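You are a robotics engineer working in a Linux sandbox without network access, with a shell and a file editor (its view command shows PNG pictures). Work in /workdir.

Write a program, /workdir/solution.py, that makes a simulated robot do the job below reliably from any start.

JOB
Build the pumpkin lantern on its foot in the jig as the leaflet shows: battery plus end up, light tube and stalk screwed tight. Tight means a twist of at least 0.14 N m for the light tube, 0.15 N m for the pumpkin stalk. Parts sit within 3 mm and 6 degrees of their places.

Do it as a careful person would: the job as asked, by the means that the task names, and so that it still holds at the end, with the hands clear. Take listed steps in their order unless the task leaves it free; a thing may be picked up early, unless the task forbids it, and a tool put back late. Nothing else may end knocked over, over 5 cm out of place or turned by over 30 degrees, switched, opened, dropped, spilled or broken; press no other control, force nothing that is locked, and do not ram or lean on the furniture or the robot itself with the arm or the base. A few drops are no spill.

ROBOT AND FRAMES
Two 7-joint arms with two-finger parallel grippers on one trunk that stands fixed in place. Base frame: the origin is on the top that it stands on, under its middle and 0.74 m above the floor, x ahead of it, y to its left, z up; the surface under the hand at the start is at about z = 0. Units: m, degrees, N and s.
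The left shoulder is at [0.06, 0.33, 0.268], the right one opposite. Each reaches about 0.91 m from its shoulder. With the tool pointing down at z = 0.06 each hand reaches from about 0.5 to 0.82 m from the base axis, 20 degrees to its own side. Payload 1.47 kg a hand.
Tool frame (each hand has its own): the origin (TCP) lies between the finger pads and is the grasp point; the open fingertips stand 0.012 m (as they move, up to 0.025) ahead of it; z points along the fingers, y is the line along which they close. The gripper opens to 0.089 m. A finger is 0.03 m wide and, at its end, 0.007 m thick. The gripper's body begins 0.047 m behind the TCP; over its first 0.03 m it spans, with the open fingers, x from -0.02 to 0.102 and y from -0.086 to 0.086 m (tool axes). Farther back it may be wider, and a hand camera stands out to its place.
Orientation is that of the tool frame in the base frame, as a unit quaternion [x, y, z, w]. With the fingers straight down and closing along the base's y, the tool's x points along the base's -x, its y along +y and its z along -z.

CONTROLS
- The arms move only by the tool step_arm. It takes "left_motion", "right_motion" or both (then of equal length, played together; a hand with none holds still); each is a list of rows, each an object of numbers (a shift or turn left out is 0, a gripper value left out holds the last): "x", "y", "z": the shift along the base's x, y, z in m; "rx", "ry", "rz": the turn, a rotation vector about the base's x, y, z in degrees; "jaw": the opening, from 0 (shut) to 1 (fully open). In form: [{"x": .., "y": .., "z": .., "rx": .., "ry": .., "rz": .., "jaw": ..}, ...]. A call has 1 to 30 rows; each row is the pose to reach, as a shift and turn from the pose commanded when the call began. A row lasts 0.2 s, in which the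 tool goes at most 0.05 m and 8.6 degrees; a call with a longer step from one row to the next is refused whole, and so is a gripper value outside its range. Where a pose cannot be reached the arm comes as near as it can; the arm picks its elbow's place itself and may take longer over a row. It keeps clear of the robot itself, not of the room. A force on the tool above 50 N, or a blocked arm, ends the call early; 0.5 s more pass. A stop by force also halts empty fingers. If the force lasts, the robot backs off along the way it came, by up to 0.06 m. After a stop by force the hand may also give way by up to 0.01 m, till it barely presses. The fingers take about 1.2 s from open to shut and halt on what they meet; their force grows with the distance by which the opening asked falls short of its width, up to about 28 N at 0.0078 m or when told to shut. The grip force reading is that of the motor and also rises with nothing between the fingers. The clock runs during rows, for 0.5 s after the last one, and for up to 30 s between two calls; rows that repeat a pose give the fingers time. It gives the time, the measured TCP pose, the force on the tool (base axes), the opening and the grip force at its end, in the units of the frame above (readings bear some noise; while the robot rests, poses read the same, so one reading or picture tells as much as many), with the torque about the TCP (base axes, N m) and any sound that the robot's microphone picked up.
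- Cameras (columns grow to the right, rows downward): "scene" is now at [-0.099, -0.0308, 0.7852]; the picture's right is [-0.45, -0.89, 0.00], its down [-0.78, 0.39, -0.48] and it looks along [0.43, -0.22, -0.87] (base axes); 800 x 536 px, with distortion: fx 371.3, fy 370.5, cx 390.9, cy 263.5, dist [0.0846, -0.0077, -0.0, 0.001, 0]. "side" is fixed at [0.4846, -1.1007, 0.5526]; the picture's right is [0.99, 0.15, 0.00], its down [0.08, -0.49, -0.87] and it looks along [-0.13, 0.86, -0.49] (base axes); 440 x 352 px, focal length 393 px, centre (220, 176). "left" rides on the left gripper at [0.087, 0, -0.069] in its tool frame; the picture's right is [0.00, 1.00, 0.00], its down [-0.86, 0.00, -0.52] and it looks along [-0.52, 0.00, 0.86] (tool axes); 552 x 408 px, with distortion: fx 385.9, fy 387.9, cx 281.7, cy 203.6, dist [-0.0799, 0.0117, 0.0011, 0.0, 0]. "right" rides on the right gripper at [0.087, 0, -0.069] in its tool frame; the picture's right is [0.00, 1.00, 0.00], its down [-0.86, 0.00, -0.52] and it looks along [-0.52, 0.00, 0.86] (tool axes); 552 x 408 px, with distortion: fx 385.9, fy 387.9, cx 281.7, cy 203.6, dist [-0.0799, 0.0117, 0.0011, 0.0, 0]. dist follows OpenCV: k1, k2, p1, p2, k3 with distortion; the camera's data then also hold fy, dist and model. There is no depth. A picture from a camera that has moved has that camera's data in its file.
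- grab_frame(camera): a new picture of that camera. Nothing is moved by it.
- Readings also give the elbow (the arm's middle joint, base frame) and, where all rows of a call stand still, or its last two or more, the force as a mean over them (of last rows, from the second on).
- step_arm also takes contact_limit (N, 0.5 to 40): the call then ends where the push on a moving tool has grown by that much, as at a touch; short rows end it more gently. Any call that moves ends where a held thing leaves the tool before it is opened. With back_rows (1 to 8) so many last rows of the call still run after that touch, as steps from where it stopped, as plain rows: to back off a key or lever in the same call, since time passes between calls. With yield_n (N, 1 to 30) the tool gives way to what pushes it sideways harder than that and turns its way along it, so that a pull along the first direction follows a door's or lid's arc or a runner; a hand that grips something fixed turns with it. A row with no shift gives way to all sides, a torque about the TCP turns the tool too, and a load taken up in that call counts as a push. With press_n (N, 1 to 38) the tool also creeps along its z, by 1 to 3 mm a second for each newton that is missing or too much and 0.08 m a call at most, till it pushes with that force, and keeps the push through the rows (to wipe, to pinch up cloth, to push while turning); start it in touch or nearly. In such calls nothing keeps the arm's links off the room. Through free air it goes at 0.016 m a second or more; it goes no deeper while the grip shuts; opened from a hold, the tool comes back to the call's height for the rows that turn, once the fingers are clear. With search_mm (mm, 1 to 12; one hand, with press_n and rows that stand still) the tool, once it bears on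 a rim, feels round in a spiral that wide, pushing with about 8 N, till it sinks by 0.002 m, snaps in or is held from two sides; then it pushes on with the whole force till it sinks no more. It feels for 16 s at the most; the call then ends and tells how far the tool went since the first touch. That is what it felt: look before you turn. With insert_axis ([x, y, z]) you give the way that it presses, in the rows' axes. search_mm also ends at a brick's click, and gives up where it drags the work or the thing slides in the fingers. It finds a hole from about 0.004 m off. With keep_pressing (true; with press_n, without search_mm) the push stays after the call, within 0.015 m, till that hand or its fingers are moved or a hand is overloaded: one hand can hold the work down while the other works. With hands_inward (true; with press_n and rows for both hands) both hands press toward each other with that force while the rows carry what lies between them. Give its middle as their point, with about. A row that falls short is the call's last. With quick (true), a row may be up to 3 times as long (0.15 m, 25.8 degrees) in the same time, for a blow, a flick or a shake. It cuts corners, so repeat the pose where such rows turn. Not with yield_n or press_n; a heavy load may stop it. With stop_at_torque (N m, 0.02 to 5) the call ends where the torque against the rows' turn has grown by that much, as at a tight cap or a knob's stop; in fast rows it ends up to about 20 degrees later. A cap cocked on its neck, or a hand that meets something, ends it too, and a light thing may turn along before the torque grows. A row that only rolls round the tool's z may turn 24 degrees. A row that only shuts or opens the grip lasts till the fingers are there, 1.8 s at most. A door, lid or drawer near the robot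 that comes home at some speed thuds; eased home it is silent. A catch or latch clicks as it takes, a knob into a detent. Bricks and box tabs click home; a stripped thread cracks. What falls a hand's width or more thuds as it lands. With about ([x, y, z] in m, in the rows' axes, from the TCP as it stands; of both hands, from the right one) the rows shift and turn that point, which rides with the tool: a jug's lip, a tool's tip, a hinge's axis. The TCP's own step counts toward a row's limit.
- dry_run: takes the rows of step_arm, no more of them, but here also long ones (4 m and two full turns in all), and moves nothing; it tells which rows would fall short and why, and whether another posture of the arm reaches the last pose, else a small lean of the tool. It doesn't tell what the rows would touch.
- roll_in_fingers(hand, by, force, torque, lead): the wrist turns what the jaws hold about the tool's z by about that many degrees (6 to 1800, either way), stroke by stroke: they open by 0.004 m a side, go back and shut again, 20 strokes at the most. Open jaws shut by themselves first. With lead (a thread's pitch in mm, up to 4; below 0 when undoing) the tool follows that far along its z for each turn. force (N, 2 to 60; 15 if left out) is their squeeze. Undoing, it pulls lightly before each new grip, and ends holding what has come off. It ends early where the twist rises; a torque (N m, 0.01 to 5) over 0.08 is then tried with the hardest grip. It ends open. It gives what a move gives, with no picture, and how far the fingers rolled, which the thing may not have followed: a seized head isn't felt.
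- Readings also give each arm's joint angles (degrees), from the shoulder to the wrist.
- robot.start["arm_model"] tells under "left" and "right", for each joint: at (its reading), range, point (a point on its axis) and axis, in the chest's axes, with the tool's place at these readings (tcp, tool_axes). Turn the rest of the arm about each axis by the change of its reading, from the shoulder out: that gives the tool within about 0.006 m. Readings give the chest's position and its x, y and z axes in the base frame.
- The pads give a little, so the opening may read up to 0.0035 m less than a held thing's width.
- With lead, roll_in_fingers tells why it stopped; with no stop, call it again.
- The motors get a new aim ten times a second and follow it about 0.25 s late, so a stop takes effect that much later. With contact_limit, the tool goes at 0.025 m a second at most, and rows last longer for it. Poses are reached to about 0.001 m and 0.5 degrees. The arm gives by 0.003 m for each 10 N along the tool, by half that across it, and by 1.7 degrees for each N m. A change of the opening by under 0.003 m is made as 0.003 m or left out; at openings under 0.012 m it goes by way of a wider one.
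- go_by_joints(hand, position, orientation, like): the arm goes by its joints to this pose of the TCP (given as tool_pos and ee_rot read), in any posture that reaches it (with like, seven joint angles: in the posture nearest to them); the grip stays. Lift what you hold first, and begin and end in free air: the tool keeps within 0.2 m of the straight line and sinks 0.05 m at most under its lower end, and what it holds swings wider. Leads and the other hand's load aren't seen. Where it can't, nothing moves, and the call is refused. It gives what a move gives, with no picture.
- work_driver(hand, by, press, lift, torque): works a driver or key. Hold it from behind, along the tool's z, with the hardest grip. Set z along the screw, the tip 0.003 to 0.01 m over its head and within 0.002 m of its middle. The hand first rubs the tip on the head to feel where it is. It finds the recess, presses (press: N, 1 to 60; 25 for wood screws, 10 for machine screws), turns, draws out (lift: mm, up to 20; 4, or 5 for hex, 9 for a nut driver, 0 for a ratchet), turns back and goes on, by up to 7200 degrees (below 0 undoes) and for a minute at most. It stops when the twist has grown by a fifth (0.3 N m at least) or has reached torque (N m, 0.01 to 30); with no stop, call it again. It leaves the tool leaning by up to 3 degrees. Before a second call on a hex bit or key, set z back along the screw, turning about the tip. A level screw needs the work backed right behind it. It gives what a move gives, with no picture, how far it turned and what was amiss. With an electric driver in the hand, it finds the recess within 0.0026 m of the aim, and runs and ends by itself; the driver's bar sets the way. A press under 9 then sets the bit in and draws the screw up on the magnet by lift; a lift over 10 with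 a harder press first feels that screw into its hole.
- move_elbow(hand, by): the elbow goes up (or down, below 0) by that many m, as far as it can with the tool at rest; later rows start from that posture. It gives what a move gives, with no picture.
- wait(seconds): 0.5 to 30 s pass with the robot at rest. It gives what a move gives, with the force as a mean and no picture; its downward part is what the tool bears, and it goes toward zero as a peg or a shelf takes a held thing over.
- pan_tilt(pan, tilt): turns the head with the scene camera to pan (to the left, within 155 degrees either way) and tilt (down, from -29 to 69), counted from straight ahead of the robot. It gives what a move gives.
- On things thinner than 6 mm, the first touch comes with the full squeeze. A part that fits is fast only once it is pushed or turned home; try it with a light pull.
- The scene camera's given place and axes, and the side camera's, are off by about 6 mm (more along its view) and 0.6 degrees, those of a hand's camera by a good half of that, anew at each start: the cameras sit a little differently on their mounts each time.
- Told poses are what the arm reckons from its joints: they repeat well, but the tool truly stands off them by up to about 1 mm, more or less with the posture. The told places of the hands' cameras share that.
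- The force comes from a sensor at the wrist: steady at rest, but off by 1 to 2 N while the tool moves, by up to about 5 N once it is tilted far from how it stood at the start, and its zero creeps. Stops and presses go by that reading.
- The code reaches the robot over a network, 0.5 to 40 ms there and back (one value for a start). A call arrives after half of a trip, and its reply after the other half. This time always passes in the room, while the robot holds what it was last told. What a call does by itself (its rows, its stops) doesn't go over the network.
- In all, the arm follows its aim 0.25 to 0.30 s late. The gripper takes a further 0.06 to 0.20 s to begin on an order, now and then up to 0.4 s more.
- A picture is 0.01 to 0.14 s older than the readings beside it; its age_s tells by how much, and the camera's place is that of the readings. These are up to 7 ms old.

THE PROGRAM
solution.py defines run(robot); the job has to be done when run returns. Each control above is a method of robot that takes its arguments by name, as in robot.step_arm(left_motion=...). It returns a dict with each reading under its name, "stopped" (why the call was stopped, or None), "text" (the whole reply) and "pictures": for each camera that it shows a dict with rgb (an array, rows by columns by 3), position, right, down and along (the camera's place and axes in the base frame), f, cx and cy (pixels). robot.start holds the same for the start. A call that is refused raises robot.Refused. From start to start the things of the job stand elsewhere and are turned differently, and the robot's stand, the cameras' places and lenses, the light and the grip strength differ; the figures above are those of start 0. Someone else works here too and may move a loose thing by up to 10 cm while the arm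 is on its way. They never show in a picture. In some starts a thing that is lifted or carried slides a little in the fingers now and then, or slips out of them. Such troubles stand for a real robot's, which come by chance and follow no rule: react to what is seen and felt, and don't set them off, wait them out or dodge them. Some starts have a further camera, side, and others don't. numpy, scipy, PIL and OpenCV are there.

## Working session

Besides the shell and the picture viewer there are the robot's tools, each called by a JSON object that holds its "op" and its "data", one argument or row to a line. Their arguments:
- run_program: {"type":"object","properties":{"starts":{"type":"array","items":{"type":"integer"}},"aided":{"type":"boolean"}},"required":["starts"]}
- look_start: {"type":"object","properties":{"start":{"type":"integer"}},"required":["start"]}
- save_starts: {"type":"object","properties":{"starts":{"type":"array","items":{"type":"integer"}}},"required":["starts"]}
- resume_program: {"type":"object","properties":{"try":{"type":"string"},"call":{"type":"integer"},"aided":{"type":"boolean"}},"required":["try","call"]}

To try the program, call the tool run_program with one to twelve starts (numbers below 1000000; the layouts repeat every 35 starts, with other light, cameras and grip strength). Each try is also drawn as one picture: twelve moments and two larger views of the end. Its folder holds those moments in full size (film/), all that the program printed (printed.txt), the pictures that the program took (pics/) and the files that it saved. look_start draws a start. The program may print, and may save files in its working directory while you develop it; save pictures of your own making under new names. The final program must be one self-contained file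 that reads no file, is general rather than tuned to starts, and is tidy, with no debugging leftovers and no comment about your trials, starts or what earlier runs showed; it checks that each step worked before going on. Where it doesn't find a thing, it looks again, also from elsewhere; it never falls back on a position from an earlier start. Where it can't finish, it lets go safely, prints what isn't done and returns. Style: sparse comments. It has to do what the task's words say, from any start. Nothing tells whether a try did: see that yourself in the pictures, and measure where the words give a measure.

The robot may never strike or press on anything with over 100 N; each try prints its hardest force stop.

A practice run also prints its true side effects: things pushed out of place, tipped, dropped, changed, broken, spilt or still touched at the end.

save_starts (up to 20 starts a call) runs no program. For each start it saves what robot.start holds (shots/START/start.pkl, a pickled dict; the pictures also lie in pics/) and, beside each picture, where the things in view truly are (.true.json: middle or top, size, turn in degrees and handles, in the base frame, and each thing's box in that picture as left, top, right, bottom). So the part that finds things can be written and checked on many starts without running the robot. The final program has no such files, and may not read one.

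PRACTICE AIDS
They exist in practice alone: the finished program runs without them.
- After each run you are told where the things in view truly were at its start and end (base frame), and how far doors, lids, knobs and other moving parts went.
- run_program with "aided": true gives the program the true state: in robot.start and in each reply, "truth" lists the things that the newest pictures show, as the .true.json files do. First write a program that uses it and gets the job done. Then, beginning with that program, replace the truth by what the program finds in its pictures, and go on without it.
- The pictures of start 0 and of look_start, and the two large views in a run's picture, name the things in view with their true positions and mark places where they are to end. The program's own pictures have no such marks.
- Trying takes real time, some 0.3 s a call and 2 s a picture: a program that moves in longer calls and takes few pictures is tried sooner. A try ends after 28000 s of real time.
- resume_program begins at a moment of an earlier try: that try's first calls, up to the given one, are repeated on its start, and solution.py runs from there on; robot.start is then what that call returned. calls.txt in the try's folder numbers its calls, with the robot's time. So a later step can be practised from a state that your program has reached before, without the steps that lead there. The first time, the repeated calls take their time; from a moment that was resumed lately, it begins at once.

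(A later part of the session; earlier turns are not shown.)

View /tmp/a.png

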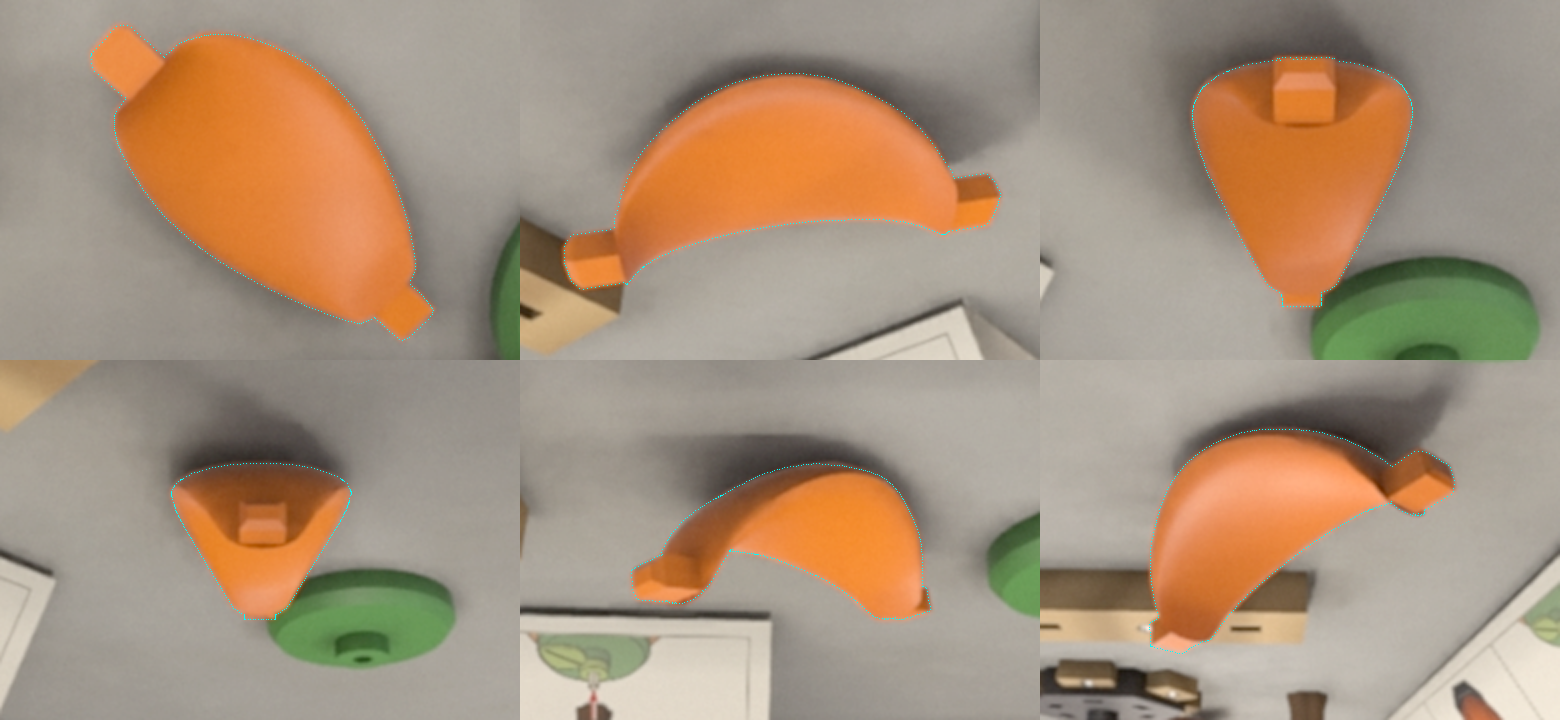

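```bash
cd /workdir; ls; ls dev; ls runs; cat dev/a_geom.py dev/b_arm.py
```

```text
dev
pics
runs
shots
solution.py
start0
tab.py
tab2.py
__pycache__
a_geom.py
b_arm.py
c_fit.py
d_see.py
devkit.py
ex.py
f_rig.py
fit_lobe.py
fit_parts.py
lobeP.npy
mont.py
t_cal.py
t_col.py
t_dim.py
t_ik.py
t_kin.py
t_lf.py
t_ov.py
t_ov2.py
t_scene.py
002_start1
004_start2
005_start2
006_start13
007_start13
009_start13
"""Builds the pumpkin lantern: battery, light tube, six lobes, crown, leaf, stalk."""
import cv2
import numpy as np
from scipy.interpolate import CubicSpline
from scipy.spatial import cKDTree
from scipy.spatial.transform import Rotation

HANDS = ("left", "right")
OTHER = {"left": "right", "right": "left"}
EX, EY, EZ = np.eye(3)


# ---------------------------------------------------------------- geometry

def unit(v):
    v = np.asarray(v, float)
    return v / np.maximum(np.linalg.norm(v, axis=-1, keepdims=True), 1e-12)


def turn(axis, degrees):
    return Rotation.from_rotvec(unit(axis) * np.radians(degrees)).as_matrix()


def rotvec(R):
    return Rotation.from_matrix(R).as_rotvec()


def frame(p=(0, 0, 0), R=np.eye(3)):
    T = np.eye(4)
    T[:3, :3], T[:3, 3] = R, p
    return T


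def inv(T):
    return frame(-T[:3, :3].T @ T[:3, 3], T[:3, :3].T)


def apply(T, points):
    return np.asarray(points, float) @ T[:3, :3].T + T[:3, 3]


def shifted(T, by):
    return frame(T[:3, 3] + by, T[:3, :3])


def twist(d):
    return frame(d[:3], Rotation.from_rotvec(d[3:]).as_matrix())


def axes(z, x):
    """The rotation with this z axis and its x axis nearest to x."""
    z = unit(z)
    x = unit(x - z * (z @ x))
    return np.column_stack([x, np.cross(z, x), z])


def heading(degrees):
    return np.array([np.cos(np.radians(degrees)), np.sin(np.radians(degrees)), 0.0])


def bearing(v):
    return np.degrees(np.arctan2(v[1], v[0]))


def angle(a, b):
    return np.degrees(np.arccos(np.clip(unit(a) @ unit(b), -1, 1)))


def wrap(degrees, period=360.0):
    return (degrees + period / 2) % period - period / 2


def gap(A, B):
    """Distance in m and angle in degrees between two poses."""
    return np.linalg.norm(A[:3, 3] - B[:3, 3]), np.degrees(np.linalg.norm(rotvec(A[:3, :3].T @ B[:3, :3])))


def blend(A, B, s):
    part = Rotation.from_rotvec(s * rotvec(B[:3, :3] @ A[:3, :3].T)).as_matrix()
    return frame(A[:3, 3] + s * (B[:3, 3] - A[:3, 3]), part @ A[:3, :3])


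class Picture:
    """A camera picture with its pose; hand pictures also keep the tool pose."""

    def __init__(self, data, hand=None, tool=None):
        self.rgb = np.ascontiguousarray(data["rgb"])
        self.hand, self.tool = hand, tool
        along = np.asarray(data["along"], float)
        self.told = frame(data["position"], axes(along, np.asarray(data["right"], float)))
        self.pose = self.told
        self.focal = np.array([data["f"], data.get("fy", data["f"])])
        self.centre = np.array([data["cx"], data["cy"]])
        self.dist = np.array(data.get("dist", np.zeros(5)), float)
        self.size = np.array(self.rgb.shape[1::-1])
        self.cache = {}

    def lens(self, local):
        xy = local[..., :2] / np.maximum(local[..., 2:], 1e-3)
        k1, k2, p1, p2, k3 = self.dist
        x, y = xy[..., 0], xy[..., 1]
        r2 = np.minimum(x * x + y * y, 3.0)
        radial = 1 + r2 * (k1 + r2 * (k2 + r2 * k3))
        bent = np.stack([x * radial + 2 * p1 * x * y + p2 * (r2 + 2 * x * x),
                         y * radial + p1 * (r2 + 2 * y * y) + 2 * p2 * x * y], -1)
        return bent * self.focal + self.centre - 0.5

    def project(self, points):
        return self.lens(apply(inv(self.pose), points))

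    def rays(self, pixels):
        K = np.array([[self.focal[0], 0, self.centre[0] - 0.5], [0, self.focal[1], self.centre[1] - 0.5], [0, 0, 1]])
        xy = cv2.undistortPoints(np.asarray(pixels, float).reshape(-1, 1, 2), K, self.dist)[:, 0]
        return unit(np.column_stack([xy, np.ones(len(xy))]) @ self.pose[:3, :3].T)

    def on_plane(self, pixels, z):
        d = self.rays(pixels)
        return self.pose[:3, 3] + d * ((z - self.pose[2, 3]) / np.minimum(d[:, 2:], -1e-3))

    def inside(self, pixels, margin=0):
        return np.all((pixels >= margin) & (pixels <= self.size - 1 - margin), axis=-1)
from a_geom import *
#<<<


# ---------------------------------------------------------------- arm model

# Spheres round the links: link, centre from the shoulder with the arm straight up, radius.
LINK_SPHERES = np.array([
    [0, 0, 0, -0.245, 0.066], [0, 0, 0, -0.18, 0.056], [0, 0, 0, -0.12, 0.056],
    [1, 0, 0, -0.06, 0.058], [1, 0, 0.005, 0, 0.066],
    [2, 0, 0.075, 0, 0.066], [2, 0, 0.07, 0.06, 0.06], [2, 0, 0.035, 0.12, 0.06], [2, 0, 0, 0.18, 0.054],
    [3, 0.015, 0, 0.235, 0.054], [3, 0.0525, 0, 0.293, 0.06],
    [4, 0.0525, -0.07, 0.293, 0.058], [4, 0.01, -0.06, 0.33, 0.056], [4, -0.025, -0.035, 0.37, 0.056],
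    [4, -0.025, 0, 0.39, 0.052], [4, -0.025, 0, 0.44, 0.048],
    [5, -0.025, 0, 0.49, 0.048], [5, -0.025, -0.025, 0.54, 0.048], [5, -0.025, -0.045, 0.59, 0.044],
    [5, -0.025, -0.045, 0.6355, 0.046],
    [6, -0.025, 0.01, 0.6355, 0.048], [6, -0.065, 0, 0.645, 0.046], [6, -0.101, 0, 0.62, 0.048],
    [6, -0.101, 0, 0.675, 0.046]])
OPEN = 0.089


def finger_reach(width):
    """How far the fingertips stand ahead of the TCP at this opening."""
    return np.sqrt(0.055 ** 2 - (width / 2 - 0.009) ** 2) - 0.030


def hand_boxes(width):
    """Lower and upper corners of boxes round the gripper in the tool frame; the fingertips come first."""
    tip, half = finger_reach(width), width / 2
    side = [([-0.015, half, tip - 0.03], [0.015, half + 0.0075, tip]),
            ([-0.017, half - 0.002, tip - 0.068], [0.017, half + 0.021, tip - 0.03]),
            ([-0.012, 0.02, -0.095], [0.012, 0.054 + 0.74 * half, tip - 0.062])]
    boxes = []
    for lo, hi in side:
        boxes += [(lo, hi), ([lo[0], -hi[1], lo[2]], [hi[0], -lo[1], hi[2]])]
    boxes += [([-0.027, -0.052, -0.10], [0.027, 0.052, -0.047]), ([-0.038, -0.052, -0.19], [0.038, 0.052, -0.10]),
              ([-0.058, -0.018, -0.123], [-0.03, 0.018, -0.083]), ([0.068, -0.016, -0.102], [0.104, 0.016, -0.066]),
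              ([0.03, -0.01, -0.13], [0.075, 0.01, -0.09])]
    return np.array(boxes)


class Arm:
    """Forward and inverse kinematics, for many joint vectors (radians) at once."""

    def __init__(self, model, chest):
        points, spin = np.array(model["point"]) + chest, unit(model["axis"])
        T, self.points, self.spin = np.eye(4), [], []
        for p, a, at in zip(points, spin, model["at"]):
            self.points.append(apply(T, p))
            self.spin.append(T[:3, :3] @ a)
            R = turn(a, -at)
            T = T @ frame(p - R @ p, R)
        self.points, self.spin = np.array(self.points), np.array(self.spin)
        self.rest = T @ frame(np.array(model["tcp"]) + chest, np.array(model["tool_axes"]).T)
        self.shoulder = self.points[0]
        self.low, self.high = np.radians(np.array(model["range"]) + [4, -4]).T
        self.cross = np.array([np.cross(np.eye(3), a) for a in self.spin])
        self.link = LINK_SPHERES[:, 0].astype(int)
        self.centres = LINK_SPHERES[:, 1:4] * [1, -np.sign(self.shoulder[1]), 1] + self.shoulder
        self.radii = LINK_SPHERES[:, 4]

    def links(self, q):
        s, c = np.sin(q)[..., None, None], np.cos(q)[..., None, None]
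        R = np.eye(3) + s * self.cross + (1 - c) * (self.cross @ self.cross)
        step = np.zeros(q.shape + (4, 4))
        step[..., :3, :3], step[..., 3, 3] = R, 1
        step[..., :3, 3] = self.points - (R @ self.points[..., None])[..., 0]
        out = np.empty((len(q), 8, 4, 4))
        out[:, 0] = np.eye(4)
        for i in range(7):
            out[:, i + 1] = out[:, i] @ step[:, i]
        return out

    def tool(self, q):
        return self.links(np.atleast_2d(q))[:, 7] @ self.rest

    def spheres(self, links):
        T = links[:, self.link]
        return (T[..., :3, :3] @ self.centres[..., None])[..., 0] + T[..., :3, 3]

    def jacobian(self, links):
        T = links[:, 7] @ self.rest
        R = links[:, :7, :3, :3]
        spin = (R @ self.spin[..., None])[..., 0]
        points = (R @ self.points[..., None])[..., 0] + links[:, :7, :3, 3]
        J = np.concatenate([np.cross(spin, T[:, None, :3, 3] - points), 0.3 * spin], 2)
        return T, J.transpose(0, 2, 1)

    def solve(self, goals, q, swivel=None, rounds=12):
        """Joints that reach the goals from q, and which of them do; swivel draws the third joint to a value."""
        q = np.array(q, float)
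        for k in range(rounds + 1):
            T, J = self.jacobian(self.links(q))
            spin = Rotation.from_matrix(goals[:, :3, :3] @ T[:, :3, :3].transpose(0, 2, 1)).as_rotvec()
            error = np.hstack([goals[:, :3, 3] - T[:, :3, 3], 0.3 * spin])
            size = np.linalg.norm(error, axis=1)
            if k == rounds:
                return q, size < 5e-4
            drift = np.zeros_like(q)
            if swivel is not None and k < rounds - 4:
                drift = 0.5 * (np.maximum(self.low + 0.3 - q, 0) - np.maximum(q - self.high + 0.3, 0))
                drift[:, 2] += 0.5 * np.clip(swivel - q[:, 2], -0.6, 0.6)
            error *= np.minimum(1, 0.2 / np.maximum(size, 1e-9))[:, None]
            damped = J @ J.transpose(0, 2, 1) + np.eye(6) * (1e-5 + 0.01 * np.minimum(size, 0.2))[:, None, None]
            step = J.transpose(0, 2, 1) @ np.linalg.solve(damped, error[..., None] - J @ drift[..., None])
            q += step[..., 0] + drift
            if swivel is not None:
                q[:, 4::2] = wrap(q[:, 4::2], 2 * np.pi)
            free = q[:, 6].copy()
            q = np.clip(q, self.low, self.high)
            if swivel is not None and k < rounds - 4:
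                q[:, 6] = free

    def postures(self, goals):
        """Several postures for each goal: the joints, and the index of the goal that each reaches."""
        goals = np.asarray(goals)
        seeds = np.radians([[0, 0], [0, 100], [0, -100], [45, 0], [-45, 0], [90, 0], [-90, 0]])
        index = np.repeat(np.arange(len(goals)), len(seeds))
        swivel, roll = np.tile(seeds, (len(goals), 1)).T
        goals = goals[index]
        wrist = goals[:, :3, 3] - 0.25 * goals[:, :3, 2] - self.shoulder
        q = np.tile(np.radians([0.0, 5, 0, 100, 0, 70, 0]), (len(goals), 1))
        q[:, 0] = np.arctan2(wrist[:, 1], wrist[:, 0]) * self.spin[0, 2] - 0.8 * swivel
        q[:, 2], q[:, 4] = swivel, roll
        left = self.tool(q)[:, :3, :3].transpose(0, 2, 1) @ goals[:, :3, :3]
        q[:, 6] = np.arctan2(left[:, 1, 0] - left[:, 0, 1], left[:, 0, 0] + left[:, 1, 1]) * self.spin[6, 2]
        q, good = self.solve(goals, q, swivel, 22)
        return q[good], index[good]

    def strain(self, q):
        """Low for upright postures far from joint limits and singularities."""
        ease = np.linalg.svd(self.jacobian(self.links(q))[1], compute_uv=False)[:, -1]
        limit = np.maximum(0.35 - np.minimum(q - self.low, self.high - q), 0) / 0.35
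        return (0.35 * q[:, 2] ** 2 + 0.1 * q[:, 4] ** 2 + 1.5 * (limit ** 2).sum(1)
                + 4 * (np.maximum(0.09 - ease, 0) / 0.09) ** 2 + np.maximum(-q[:, 1] - 0.9, 0))


def box_points(lo, hi, step):
    """Points on the faces of a box."""
    ticks = [np.linspace(a, b, int(np.ceil((b - a) / step)) + 1) for a, b in zip(lo, hi)]
    grid = np.stack(np.meshgrid(*ticks), -1).reshape(-1, 3)
    return grid[np.any(np.isclose(grid, lo) | np.isclose(grid, hi), axis=1)]


def box_corners(boxes):
    pick = np.array([[i, j, k] for i in (0, 1) for j in (0, 1) for k in (0, 1)])
    return boxes[:, pick, np.arange(3)]


def box_distance(points, boxes):
    out = np.full(len(points), np.inf)
    for lo, hi in boxes:
        d = np.maximum(lo - points, points - hi)
        out = np.minimum(out, np.sqrt((np.maximum(d, 0) ** 2).sum(1)) + np.minimum(d.max(1), 0))
    return out


def hand_points(width, step=0.012):
    return np.vstack([box_points(lo, hi, step) for lo, hi in hand_boxes(width)])


def mast_points():
    rings = [[r * np.cos(a), r * np.sin(a), z] for a in np.linspace(0, 2 * np.pi, 30)
             for r, z in ((0.054, 0.005), (0.054, 0.02), (0.054, 0.035), (0.04, 0.055), (0.035, 0.075))]
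    pole = box_points([-0.02, -0.02, 0.11], [0.02, 0.02, 0.72], 0.02)
    pole[:, 0] -= (pole[:, 2] - 0.11) * 0.246
    return np.vstack([rings, box_points([-0.112, -0.028, 0.088], [0.077, 0.028, 0.115], 0.01), pole,
                      box_points([-0.21, -0.07, 0.72], [-0.04, 0.07, 0.9], 0.03)])


class Space:
    """What one arm has to keep clear of. Slack is the room left beyond the margins, in m."""

    def __init__(self, arm, points, balls, walls, width, load=None, margin=0.02, floor=0.08):
        self.arm, self.points, self.balls, self.walls = arm, points, balls, walls
        self.tree = cKDTree(points)
        self.boxes, self.load, self.margin, self.floor = hand_boxes(width), load, margin, floor
        self.corners = box_corners(self.boxes).reshape(-1, 3)
        if load is not None:
            self.corners = np.vstack([self.corners, load])

    def near_hand(self, tools, points, radii):
        """Distance from the gripper to the nearest of these spheres, up to about 0.03 m."""
        middle = tools[:, :3, 3] - 0.075 * tools[:, :3, 2]
        square = (points ** 2).sum(1) - 2 * middle @ points.T + (middle ** 2).sum(1)[:, None]
        i, j = np.nonzero(square < (0.16 + radii) ** 2)
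        local = np.einsum("nk,nkj->nj", points[j] - tools[i, :3, 3], tools[i, :3, :3])
        near = np.all(abs(local - [0.023, 0, -0.082]) < [0.111, 0.117, 0.138] + radii[j, None], axis=1)
        out = np.full(len(tools), 0.03)
        np.minimum.at(out, i[near], box_distance(local[near], self.boxes) - radii[j[near]])
        return out

    def hand_slack(self, tools):
        tools = np.asarray(tools)
        corners = self.corners @ tools[:, :3, :3].transpose(0, 2, 1) + tools[:, None, :3, 3]
        slack = [self.near_hand(tools, self.points, np.zeros(len(self.points))) - self.margin,
                 self.near_hand(tools, self.balls[:, :3], self.balls[:, 3]) - 0.015,
                 corners[..., 2].min(1) - self.floor]
        slack += [(corners @ normal).min(1) - offset for normal, offset in self.walls]
        if self.load is not None:
            load = corners[:, -len(self.load):]
            slack.append(self.tree.query(load, distance_upper_bound=0.05)[0].min(1) - self.margin)
            slack.append((np.linalg.norm(load[:, :, None] - self.balls[:, :3], axis=3) - self.balls[:, 3]).min((1, 2)) - 0.01)
        return np.min(slack, axis=0)

    def slack(self, q):
        arm = self.arm
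        links = arm.links(np.atleast_2d(q))
        tools, centres = links[:, 7] @ arm.rest, arm.spheres(links)
        moving, radii = centres[:, arm.link >= 2], arm.radii[arm.link >= 2]
        slack = [self.hand_slack(tools), (moving[..., 2] - radii).min(1) - 0.04,
                 (self.tree.query(moving, distance_upper_bound=0.12)[0] - radii).min(1) - 0.018,
                 (np.linalg.norm(moving[:, :, None] - self.balls[:, :3], axis=3)
                  - radii[:, None] - self.balls[:, 3]).min((1, 2)) - 0.02]
        slack += [(moving @ normal - radii).min(1) - offset for normal, offset in self.walls]
        low, high = arm.link <= 2, arm.link >= 5
        slack.append((np.linalg.norm(centres[:, high, None] - centres[:, None, low], axis=3)
                      - arm.radii[high, None] - arm.radii[low]).min((1, 2)) - 0.008)
        own = arm.link <= 4
        local = (centres[:, own] - tools[:, None, :3, 3]) @ tools[:, :3, :3]
        reach = box_distance(local.reshape(-1, 3), self.boxes).reshape(len(tools), -1)
        if self.load is not None:
            reach = np.minimum(reach, np.linalg.norm(local[:, :, None] - self.load, axis=3).min(2))
        slack.append((reach - arm.radii[own]).min(1) - 0.012)
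        return np.min(slack, axis=0)

    def route(self, start, goal, rng):
        """Joint waypoints from start to goal, or None."""
        ends = self.slack(np.array([start, goal]))

        def free_part(a, b):
            q = np.linspace(a, b, int(np.abs(b - a).max() / 0.035) + 2)
            near = [np.abs(q - end).max(1) < 0.35 for end in (start, goal)]
            allowed = np.minimum(near[0] * min(ends[0], 0), near[1] * min(ends[1], 0)) - 0.003
            bad = np.flatnonzero(self.slack(q) < allowed)
            return (True, b) if not len(bad) else (False, q[max(bad[0] - 2, 0)])

        if free_part(start, goal)[0]:
            return [goal]
        trees = [[[start]], [[goal]]]
        for k in range(300):
            this, that = trees[k % 2], trees[1 - k % 2]
            aim = start + rng.uniform(-0.1, 1.1) * (goal - start) + rng.normal(size=7) * (0.3 + k / 300)
            aim[1] -= 0.25
            aim = np.clip(aim, self.arm.low, self.arm.high)
            way = min(this, key=lambda w: np.linalg.norm(w[-1] - aim))
            node = free_part(way[-1], aim)[1]
            if np.abs(node - way[-1]).max() < 0.05:
                continue
            this.append(way + [node])
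            back = min(that, key=lambda w: np.linalg.norm(w[-1] - node))
            joined, last = free_part(back[-1], node)
            that.append(back + [last])
            if joined:
                path = (this[-1] + back[::-1])[::1 - 2 * (k % 2)]
                out, i = [], 0
                while i < len(path) - 1:
                    i = next(j for j in range(len(path) - 1, i, -1) if j == i + 1 or free_part(path[i], path[j])[0])
                    out.append(path[i])
                return out
        return None
```

```bash
cd /workdir; cat dev/c_fit.py dev/d_see.py dev/f_rig.py; cat dev/prev.py
```

```text
from b_arm import *
#<<<


# ---------------------------------------------------------------- fitting models to pictures

class Shape:
    """A solid made of lofts; each loft is a stack of convex rings (stations, points, 3)."""

    def __init__(self, lofts):
        self.vertices = np.vstack([loft.reshape(-1, 3) for loft in lofts])
        self.slices, faces, first = [], [], 0
        for loft in lofts:
            n, m = loft.shape[:2]
            index = first + np.arange(n * m).reshape(n, m)
            self.slices += [index[i:i + 2].ravel() for i in range(n - 1)]
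            after = np.roll(index, -1, 1)
            faces += list(np.stack([index[:-1], after[:-1], after[1:], index[1:]], -1).reshape(-1, 4))
            faces += [index[0, ::-1], index[-1]]
            first += n * m
        self.normals = unit([np.cross(self.vertices[f], self.vertices[np.roll(f, -1)]).sum(0) for f in faces])
        sides = {}
        for k, f in enumerate(faces):
            for a, b in zip(f, np.roll(f, -1)):
                sides.setdefault((min(a, b), max(a, b)), []).append(k)
        self.edges, self.sides = np.array(list(sides)), np.array(list(sides.values()))

    def mask(self, pic, T, scale=1):
        local = apply(inv(pic.pose) @ T, self.vertices)
        out = np.zeros(pic.size[::-1] * scale, np.uint8)
        if local[:, 2].min() > 0.01:
            px = np.round(((pic.lens(local) + 0.5) * scale - 0.5) * 16).astype(np.int32)
            for s in self.slices:
                cv2.fillConvexPoly(out, cv2.convexHull(px[s]), 1, shift=4)
        return out

    def outline(self, pic, T, step=0.002):
        """Points on the outer contour in the shape's frame, and their outward normals in the picture."""
        eye = apply(inv(T), pic.pose[:3, 3])
        a, b = self.vertices[self.edges].transpose(1, 0, 2)
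        facing = np.einsum("esk,ek->es", self.normals[self.sides], eye - (a + b) / 2) > 0
        rim = np.flatnonzero(facing[:, 0] != facing[:, 1])
        count = np.maximum(1, np.round(np.linalg.norm(b - a, axis=1)[rim] / step)).astype(int)
        share = np.concatenate([(np.arange(n) + 0.5) / n for n in count])[:, None]
        rim = np.repeat(rim, count)
        points = a[rim] + share * (b - a)[rim]
        px, normal = edge_normals(pic, T, points, (b - a)[rim])
        mask = self.mask(pic, T, 2)
        ahead, behind = (sample(mask, (px + s * 1.2 * normal) * 2 + 0.5) > 0 for s in (1, -1))
        normal[ahead] *= -1
        keep = (ahead != behind) & pic.inside(px, 4)
        self.used = rim[keep], share[keep]
        return points[keep], normal[keep]


def edge_normals(pic, T, points, along):
    px = pic.project(apply(T, points))
    tangent = unit(pic.project(apply(T, points + 1e-4 * unit(along))) - px)
    return px, tangent[:, ::-1] * [1, -1]


def sample(image, px):
    px = np.asarray(px, np.float32)
    flat = px.reshape(len(px), -1, 2)
    out = cv2.remap(image, flat[..., 0], flat[..., 1], cv2.INTER_LINEAR, borderMode=cv2.BORDER_REPLICATE)
    return out.reshape(px.shape[:-1] + image.shape[2:])


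def find_edges(image, px, normal, reach):
    """Offsets along the normals to the strongest edge, and its strength.

    In a plain image only a falling edge counts; in a colour image any change does."""
    t = np.arange(-reach - 1, reach + 1.01, 0.5)
    side = normal[:, None, ::-1] * [1, -1]
    line = px[:, None] + t[:, None] * normal[:, None]
    profile = sum(sample(image, line + s * side) for s in (-0.7, 0, 0.7)) / 3
    change = profile[:, :-2] - profile[:, 2:]
    change = np.linalg.norm(change, axis=2) if change.ndim == 3 else change
    t = t[1:-1]
    peak = (change[:, 1:-1] >= change[:, :-2]) & (change[:, 1:-1] >= change[:, 2:])
    best = np.argmax(peak * change[:, 1:-1] * (1 - 0.5 * (t[1:-1] / reach) ** 2), 1) + 1
    row = np.arange(len(px))
    left, mid, right = (change[row, best + k] for k in (-1, 0, 1))
    fine = np.clip(0.5 * (left - right) / np.minimum(left - 2 * mid + right, -1e-6), -0.5, 0.5)
    return t[best] + 0.5 * fine, mid * peak[row, best - 1]


def solve(residuals, sigma, offset, scale, rounds=4):
    """Robust Gauss-Newton on pixel residuals, with a prior that pulls offset + x to zero."""
    x, sigma = np.zeros(len(sigma)), np.asarray(sigma, float)
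    r = residuals(x)
    J = np.column_stack([(residuals(d) - r) / 1e-5 for d in np.eye(len(x)) * 1e-5])
    for _ in range(rounds):
        e = r + J @ x
        w = 1 / (1 + (e / scale) ** 2) ** 2 / scale ** 2 / 4
        H = J.T @ (J * w[:, None]) + np.diag(sigma ** -2)
        x = x - np.linalg.solve(H, J.T @ (w * e) + (offset + x) / sigma ** 2)
    return x, r + J @ x, H
from c_fit import *
#<<<


# ---------------------------------------------------------------- colours

def pixel_grid(pic, step):
    return np.stack(np.meshgrid(*[np.arange(step // 2, n, step) for n in pic.size]), -1).reshape(-1, 2)


def table_tone(pic):
    """The colour of the bare top in this picture, or None if too little of it shows."""
    grid = pixel_grid(pic, 8)
    c = cv2.blur(pic.rgb, (5, 5))[grid[:, 1], grid[:, 0]] + 1.0
    x, y, _ = pic.on_plane(grid, 0).T
    grey = ((x > 0) & (x < 0.8) & (abs(y) < 0.6) & (c.min(1) > 0.72 * c.max(1)) & (c[:, 1] > 50) & (c.max(1) < 215)
            & (pic.hidden[grid[:, 1], grid[:, 0]] == 0))
    return np.median(c[grey] / c[grey, 1:2], 0) * np.median(c[grey, 1]) if grey.sum() > 150 else None


def colour(pic, name):
    """The mask of one colour class, after balancing white on the top."""
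    if "hsv" not in pic.cache:
        smooth = (cv2.GaussianBlur(pic.rgb.astype(np.float32), (0, 0), 0.8) + 1) / pic.tone.astype(np.float32)
        pic.cache["hsv"] = cv2.split(cv2.cvtColor(smooth, cv2.COLOR_RGB2HSV))
    if name not in pic.cache:
        h, s, v = pic.cache["hsv"]
        rules = {
            "orange": lambda: (h > 6) & (h < 29) & ((s > 0.64) & (v > 0.5) | (s > 0.45) & (v > 1.25)),
            "brown": lambda: (h > 12) & (h < 30.5) & (s > 0.3) & (s < 0.68) & (v < 1.15),
            "wood": lambda: (h > 30.5) & (h < 44) & (s > 0.27) & (s < 0.62) & (v > 0.75),
            "lime": lambda: (h > 68) & (h < 99) & (s > 0.38),
            "green": lambda: (h > 99) & (h < 140) & (s > 0.22),
            "cream": lambda: (s < 0.25) & ((v > 1.36) | (v > 0.9) & (s > 0.08) & (h > 30) & (h < 65)),
            "blue": lambda: (h > 205) & (h < 250) & (s > 0.27) & (v > 0.3),
            "gold": lambda: (h > 28) & (h < 50) & (s > 0.33),
            "black": lambda: (s < 0.3) & (v < 0.68)}
        pic.cache[name] = rules[name]().astype(np.float32)
    return pic.cache[name]


def light(pic):
    """The picture in linear light, where a blurred edge stays in its place."""
    if "light" not in pic.cache:
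        pic.cache["light"] = (((pic.rgb + 1.0) / pic.tone) ** 2.2).astype(np.float32)
    return pic.cache["light"]


def cover(pic, points, mask):
    """Marks the hull of these points in a mask of the picture."""
    local = apply(inv(pic.pose), points)
    ahead = local[:, 2] > 0.35 * np.linalg.norm(local, axis=1)
    if ahead.sum() > 2:
        cv2.fillConvexPoly(mask, cv2.convexHull(np.round(pic.lens(local[ahead])).astype(np.int32)), 1)


# ---------------------------------------------------------------- leaflet and foot

BOARD = np.array([[-0.21, -0.096, 0.002], [0.21, -0.096, 0.002], [0.21, 0.056, 0.264], [-0.21, 0.056, 0.264]])
FOOT_TOP, NECK_TOP, FOOT_FLAT, SLOT_RADIUS = 0.018, 0.032, 0.046, 0.031


def flat(x, y, yaw, z=0.0):
    return frame((x, y, z), turn(EZ, yaw))


def along_edges(corners, n):
    """Points along a closed polygon, and the direction of the edge at each."""
    step = np.roll(corners, -1, 0) - corners
    share = (np.arange(n)[:, None, None] + 0.5) / n
    return (corners + share * step).reshape(-1, 3), np.tile(unit(step), (n, 1))


def leaflet_points():
    share = np.linspace(0, 1, 24)[:, None, None]
    front = np.linspace(BOARD[0], BOARD[1], 32) + share * (BOARD[3] - BOARD[0])
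    back = np.linspace(BOARD[3], BOARD[2], 16) + share[::2] * [0, 0.04, -0.264]
    return np.vstack([front.reshape(-1, 3), back.reshape(-1, 3), box_points([-0.21, -0.096, 0], [0.21, 0.096, 0], 0.02)])


def find_leaflet(pic, near=None):
    """The pose of the leaflet, whose rim is brighter than what lies round it, and that contrast."""
    bright = np.log(cv2.GaussianBlur((pic.rgb / pic.tone).min(2).astype(np.float32), (0, 0), 1.2) + 0.05)
    bright[pic.hidden > 0] = np.nan
    bright = cv2.copyMakeBorder(bright[1:-1, 1:-1], 1, 1, 1, 1, cv2.BORDER_CONSTANT, value=np.nan)
    rim, along = along_edges(BOARD, 12)
    inward = np.cross(unit(np.cross(BOARD[1] - BOARD[0], BOARD[3] - BOARD[0])), along)
    best, span = (np.array([0.55, 0, -90.0]), [0.36, 0.52, 66]) if near is None else (near, [0.12, 0.12, 18])
    for step, spin in ((0.02, 6), (0.006, 2), (0.002, 0.5)):
        xy = np.stack(np.meshgrid(*[c + np.arange(-s, s + 1e-6, step) for c, s in zip(best[:2], span)], [0]), -1)
        xy, found = xy.reshape(-1, 1, 3), []
        for yaw in best[2] + np.arange(-span[2], span[2] + 1e-6, spin):
            a, b = (sample(bright, pic.project(xy + (rim + s * (0.7 * step + 0.003) * inward) @ turn(EZ, yaw).T))
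                    for s in (1, -1))
            score = np.nansum(np.clip(a - np.maximum(b, 0.05), -0.1, 0.25), 1) / len(rim)
            found.append((score.max(), *xy[score.argmax(), 0, :2], yaw))
        contrast, *best = max(found)
        span = [1.5 * step, 1.5 * step, 1.5 * spin]
    return np.array(best), contrast


def top_view(pic, image, centre, reach, step, z):
    ticks = np.arange(-reach, reach + step / 2, step)
    points = np.stack(np.meshgrid(centre[0] + ticks, centre[1] + ticks, [z]), -1)[:, :, 0]
    px = pic.project(points)
    return sample(image * (pic.hidden == 0), px) * pic.inside(px), points


def find_foot(pic, centre, reach):
    """A first pose of the foot, a dark disc within six wooden blocks, and how well it matches."""
    step = 0.002
    dark, points = top_view(pic, colour(pic, "black"), centre, reach + 0.07, step, 0.016)
    wood = top_view(pic, colour(pic, "wood"), centre, reach + 0.07, step, 0.016)[0]
    x, y = np.meshgrid(*[np.arange(-35, 36) * step] * 2)
    disc = (np.hypot(x, y) < 0.044).astype(np.float32)
    dark = cv2.filter2D(dark, -1, disc / disc.sum())
    found = []
    for yaw in np.arange(0, 60, 3.0):
        a = np.radians(wrap(np.degrees(np.arctan2(y, x)) - yaw, 60))
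        blocks = ((abs(np.hypot(x, y) * np.cos(a) - 0.054) < 0.007) & (abs(np.hypot(x, y) * np.sin(a)) < 0.015))
        score = dark * cv2.filter2D(wood, -1, (blocks / blocks.sum()).astype(np.float32))
        found.append((score.max(), *points.reshape(-1, 3)[score.argmax(), :2], yaw))
    score, *best = max(found)
    return flat(*best), score


def foot_edges(pic, T):
    """Points on the foot's rim and slots, with normals that point from light to dark."""
    corners = np.array([heading(30 + 60 * k) for k in range(6)]) * FOOT_FLAT / np.cos(np.pi / 6) + FOOT_TOP * EZ
    points, along = along_edges(corners, 14)
    inward = np.cross(EZ, along)
    sheer = (inward * unit(apply(inv(T), pic.pose[:3, 3]) - points)).sum(1) > -0.01
    parts = [(points[sheer], along[sheer])]
    slot = np.array([[1, -1, 0], [1, 1, 0], [-1, 1, 0], [-1, -1, 0]]) * [0.0043, 0.0063, 0] + [SLOT_RADIUS, 0, FOOT_TOP]
    parts += [along_edges(slot @ turn(EZ, 60 * k).T, 3) for k in range(6)]
    points, along = (np.vstack(p) for p in zip(*parts))
    px, normal = edge_normals(pic, T, points, along)
    normal *= np.sign(((pic.project(apply(T, points + 1e-3 * np.cross(EZ, along))) - px) * normal).sum(1))[:, None]
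    keep = pic.inside(px, 6) & (sample(pic.hidden, px) == 0)
    return points[keep], px[keep], normal[keep]


def fit_foot(pics, T, mount=None, reaches=(6, 4, 2.5, 1.5, 1.5)):
    """Refines the foot's pose and, if given, the correction of the camera's mount. Also gives the share that fits."""
    drift = np.zeros(6)
    sigma = np.r_[0.02, 0.02, 2e-4, 1e-3, 1e-3, 0.1, np.repeat([0.004, 0.006], 3) * (1e-5 if mount is None else 1)]
    for reach in reaches:
        seen = []
        for pic in pics:
            points, px, normal = foot_edges(pic, T)
            if len(points):
                offset, strength = find_edges(light(pic)[..., 1] ** 0.7, px, normal, reach)
                seen.append((pic, *[v[strength > 0.012] for v in (points, normal, px + offset[:, None] * normal)]))
        if sum(len(s[1]) for s in seen) < 20:
            return T, mount, 0.0

        def residuals(x):
            return np.concatenate([((pic.lens(apply(inv(pic.pose @ twist(x[6:])) @ T @ twist(x[:6]), points)) - at)
                                    * normal).sum(1) for pic, points, normal, at in seen])

        lean = rotvec(turn(EZ, -bearing(T[:3, 0])) @ T[:3, :3])
        x, left, _ = solve(residuals, sigma, np.r_[0, 0, T[2, 3], lean[:2], 0, drift], max(0.35, reach / 3))
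        T = T @ twist(x[:6])
        if mount is not None:
            mount, drift = mount @ twist(x[6:]), drift + x[6:]
            for pic in pics:
                pic.pose = pic.told @ mount
    return T, mount, np.mean(abs(left) < 0.8)
from d_see import *
#<<<


# ---------------------------------------------------------------- the robot

class Trouble(Exception):
    """A step did not work."""


class Rig:
    """Moves the arms clear of the room and takes pictures."""

    def __init__(self, robot):
        self.robot, self.state = robot, dict(robot.start)
        chest = np.array(self.state["chest position"])
        self.arms = {h: Arm(self.state["arm_model"][h], chest) for h in HANDS}
        self.camera = {h: inv(self.tool(h)) @ Picture(self.state["pictures"][h]).told for h in HANDS}
        self.mount = {h: np.eye(4) for h in HANDS}
        self.tones = {}
        self.solids = {"mast": mast_points()}
        self.walls = [(EX, -0.3)]
        self.things, self.held = [], {h: None for h in HANDS}
        self.leaflet = None
        self.floor = 0.15
        self.rng = np.random.default_rng(0)

    def call(self, name, **arguments):
        reply = getattr(self.robot, name)(**arguments)
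        self.state.update(reply)
        return reply

    def tool(self, hand):
        return frame(self.state[hand + "_tool_pos"], Rotation.from_quat(self.state[hand + "_ee_rot"]).as_matrix())

    def joints(self, hand):
        return np.radians(self.state[hand + "_joint angles"])

    def width(self, hand):
        return self.state[hand + "_grip_width"]

    def force(self, hand):
        return np.array(self.state[hand + "_ft_force"])

    def balls(self, q, hand):
        arm = self.arms[hand]
        return np.column_stack([arm.spheres(arm.links(q[None]))[0], arm.radii])

    def develop(self, data, camera):
        pic = Picture(data)
        if camera in HANDS:
            pic.hand, pic.tool, pic.pose = camera, pic.told @ inv(self.camera[camera]), pic.told @ self.mount[camera]
        hidden = np.zeros(pic.size[::-1], np.uint8)
        globe = unit(box_points([-1, -1, -1], [1, 1, 1], 0.7))
        for hand in HANDS:
            boxes = hand_boxes(self.width(hand))
            for lo, hi in boxes[:4] if hand == camera else boxes:
                cover(pic, apply(self.tool(hand), box_points(lo, hi, 0.015)), hidden)
            for *centre, radius in self.balls(self.joints(hand), hand):
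                cover(pic, centre + 1.1 * radius * globe, hidden)
        mast = self.solids["mast"]
        for lo, hi in ((0, 0.08), (0.08, 0.116), (0.116, 0.3), (0.25, 0.6)):
            cover(pic, mast[(mast[:, 2] > lo) & (mast[:, 2] < hi)], hidden)
        pic.hidden = cv2.dilate(hidden, np.ones((5, 5), np.uint8))
        tone = table_tone(pic)
        tones = self.tones.setdefault(camera, [])
        if tone is not None:
            tones.append(tone)
        usual = np.median(tones, 0) if tones else np.full(3, 125.0)
        pic.tone = usual / usual[1] * (usual if tone is None else tone)[1]
        return pic

    def picture(self, camera):
        if camera in HANDS:
            self.call("wait", seconds=0.5)
        return self.develop(self.robot.grab_frame(camera=camera)["pictures"][camera], camera)

    def space(self, hand, width=None, load="held", skip=(), other=None, **margins):
        """The obstacles for one arm; other is a planned (joints, tool pose, opening) of the second arm."""
        second = OTHER[hand]
        q, tool, opening = other or (self.joints(second), self.tool(second), self.width(second))
        points = [apply(tool, hand_points(opening))] + [p for name, p in self.solids.items() if name not in skip]
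        points += [apply(t.pose, t.kind.points) for t in self.things if t not in skip]
        theirs, mine = self.held[second], self.held[hand]
        if theirs and "held" not in skip:
            points.append(apply(tool @ theirs.pose, theirs.kind.points))
        if isinstance(load, str):
            load = apply(mine.pose, mine.kind.hull) if mine else None
        margins.setdefault("floor", self.floor)
        return Space(self.arms[hand], np.vstack(points), self.balls(q, second), self.walls,
                     self.width(hand) if width is None else width, load, **margins)

    def ranked(self, hand, goals, space, costs=0.0):
        """Clear postures for these tool poses, best first, as (cost, index of the goal, joints)."""
        goals = np.asarray(goals)
        costs = np.zeros(len(goals)) + costs
        free = np.flatnonzero(space.hand_slack(goals) >= 0)
        if not len(free):
            return []
        arm = self.arms[hand]
        q, index = arm.postures(goals[free])
        if not len(q):
            return []
        index, slack = free[index], space.slack(q)
        cost = costs[index] + arm.strain(q) + 0.03 * np.abs(q - self.joints(hand)).sum(1)
        return [(cost[k], index[k], q[k]) for k in np.argsort(cost) if slack[k] >= 0]

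    def travel(self, hand, goal, q, space=None):
        """Goes by a planned way to this pose and posture; False if there is none."""
        arm = self.arms[hand]
        path = (space or self.space(hand)).route(self.joints(hand), q, self.rng)
        if path is None:
            return False
        while path:
            points = arm.tool(np.linspace(self.joints(hand), path[0], 11))[:, :3, 3]
            if (np.linalg.norm(points - np.linspace(points[0], points[-1], 11), axis=1).max() > 0.12
                    or min(points[0, 2], points[-1, 2]) - points[:, 2].min() > 0.03):
                path.insert(0, (self.joints(hand) + path[0]) / 2)
                continue
            like = path.pop(0)
            T = arm.tool(like)[0] if path else goal
            try:
                reply = self.call("go_by_joints", hand=hand, position=T[:3, 3].tolist(), like=np.degrees(like).tolist(),
                                  orientation=Rotation.from_matrix(T[:3, :3]).as_quat().tolist())
            except self.robot.Refused as why:
                print("DBG refused", hand, why, np.degrees(self.joints(hand)).round(), np.degrees(like).round())
                return False
            if np.abs(self.joints(hand) - like).max() > 0.05: print("DBG posture", np.degrees(self.joints(hand)).round(), np.degrees(like).round())
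            if reply["stopped"]:
                raise Trouble(f"the {hand} arm stopped on its way: {reply['stopped']}")
        return True

    def go(self, hand, goals, costs=0.0, space=None):
        """Goes to the best of these poses that can be reached; gives its index or None."""
        space = space or self.space(hand)
        for _, index, q in self.ranked(hand, goals, space, costs)[:4]:
            if self.travel(hand, goals[index], q, space):
                return index
        return None

    def line(self, hand, goal, step=0.02, **options):
        """Moves the tool straight to a pose."""
        here = self.tool(hand)
        distance, degrees = gap(here, goal)
        n = int(np.clip(np.ceil(max(distance / step, degrees / 6)), 1, 30))
        whole = np.r_[goal[:3, 3] - here[:3, 3], np.degrees(rotvec(goal[:3, :3] @ here[:3, :3].T))]
        rows = [dict(zip(("x", "y", "z", "rx", "ry", "rz"), (whole * (k + 1) / n).tolist())) for k in range(n)]
        return self.call("step_arm", **{hand + "_motion": rows}, **options)

    def jaw(self, hand, width):
        self.call("step_arm", **{hand + "_motion": [{"jaw": float(np.clip(width / OPEN, 0, 1))}]})
        return self.width(hand)

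    def view_pose(self, hand, target, distance, azimuth, slant):
        """The tool pose from which the camera looks at a point along this azimuth, so many degrees off the plumb."""
        R = turn(np.cross(EZ, heading(azimuth)), -slant) @ axes(-EZ, np.cross(EZ, heading(azimuth)))
        return frame(target - distance * R[:, 2], R) @ inv(self.camera[hand])cat: dev/prev.py: No such file or directory
```

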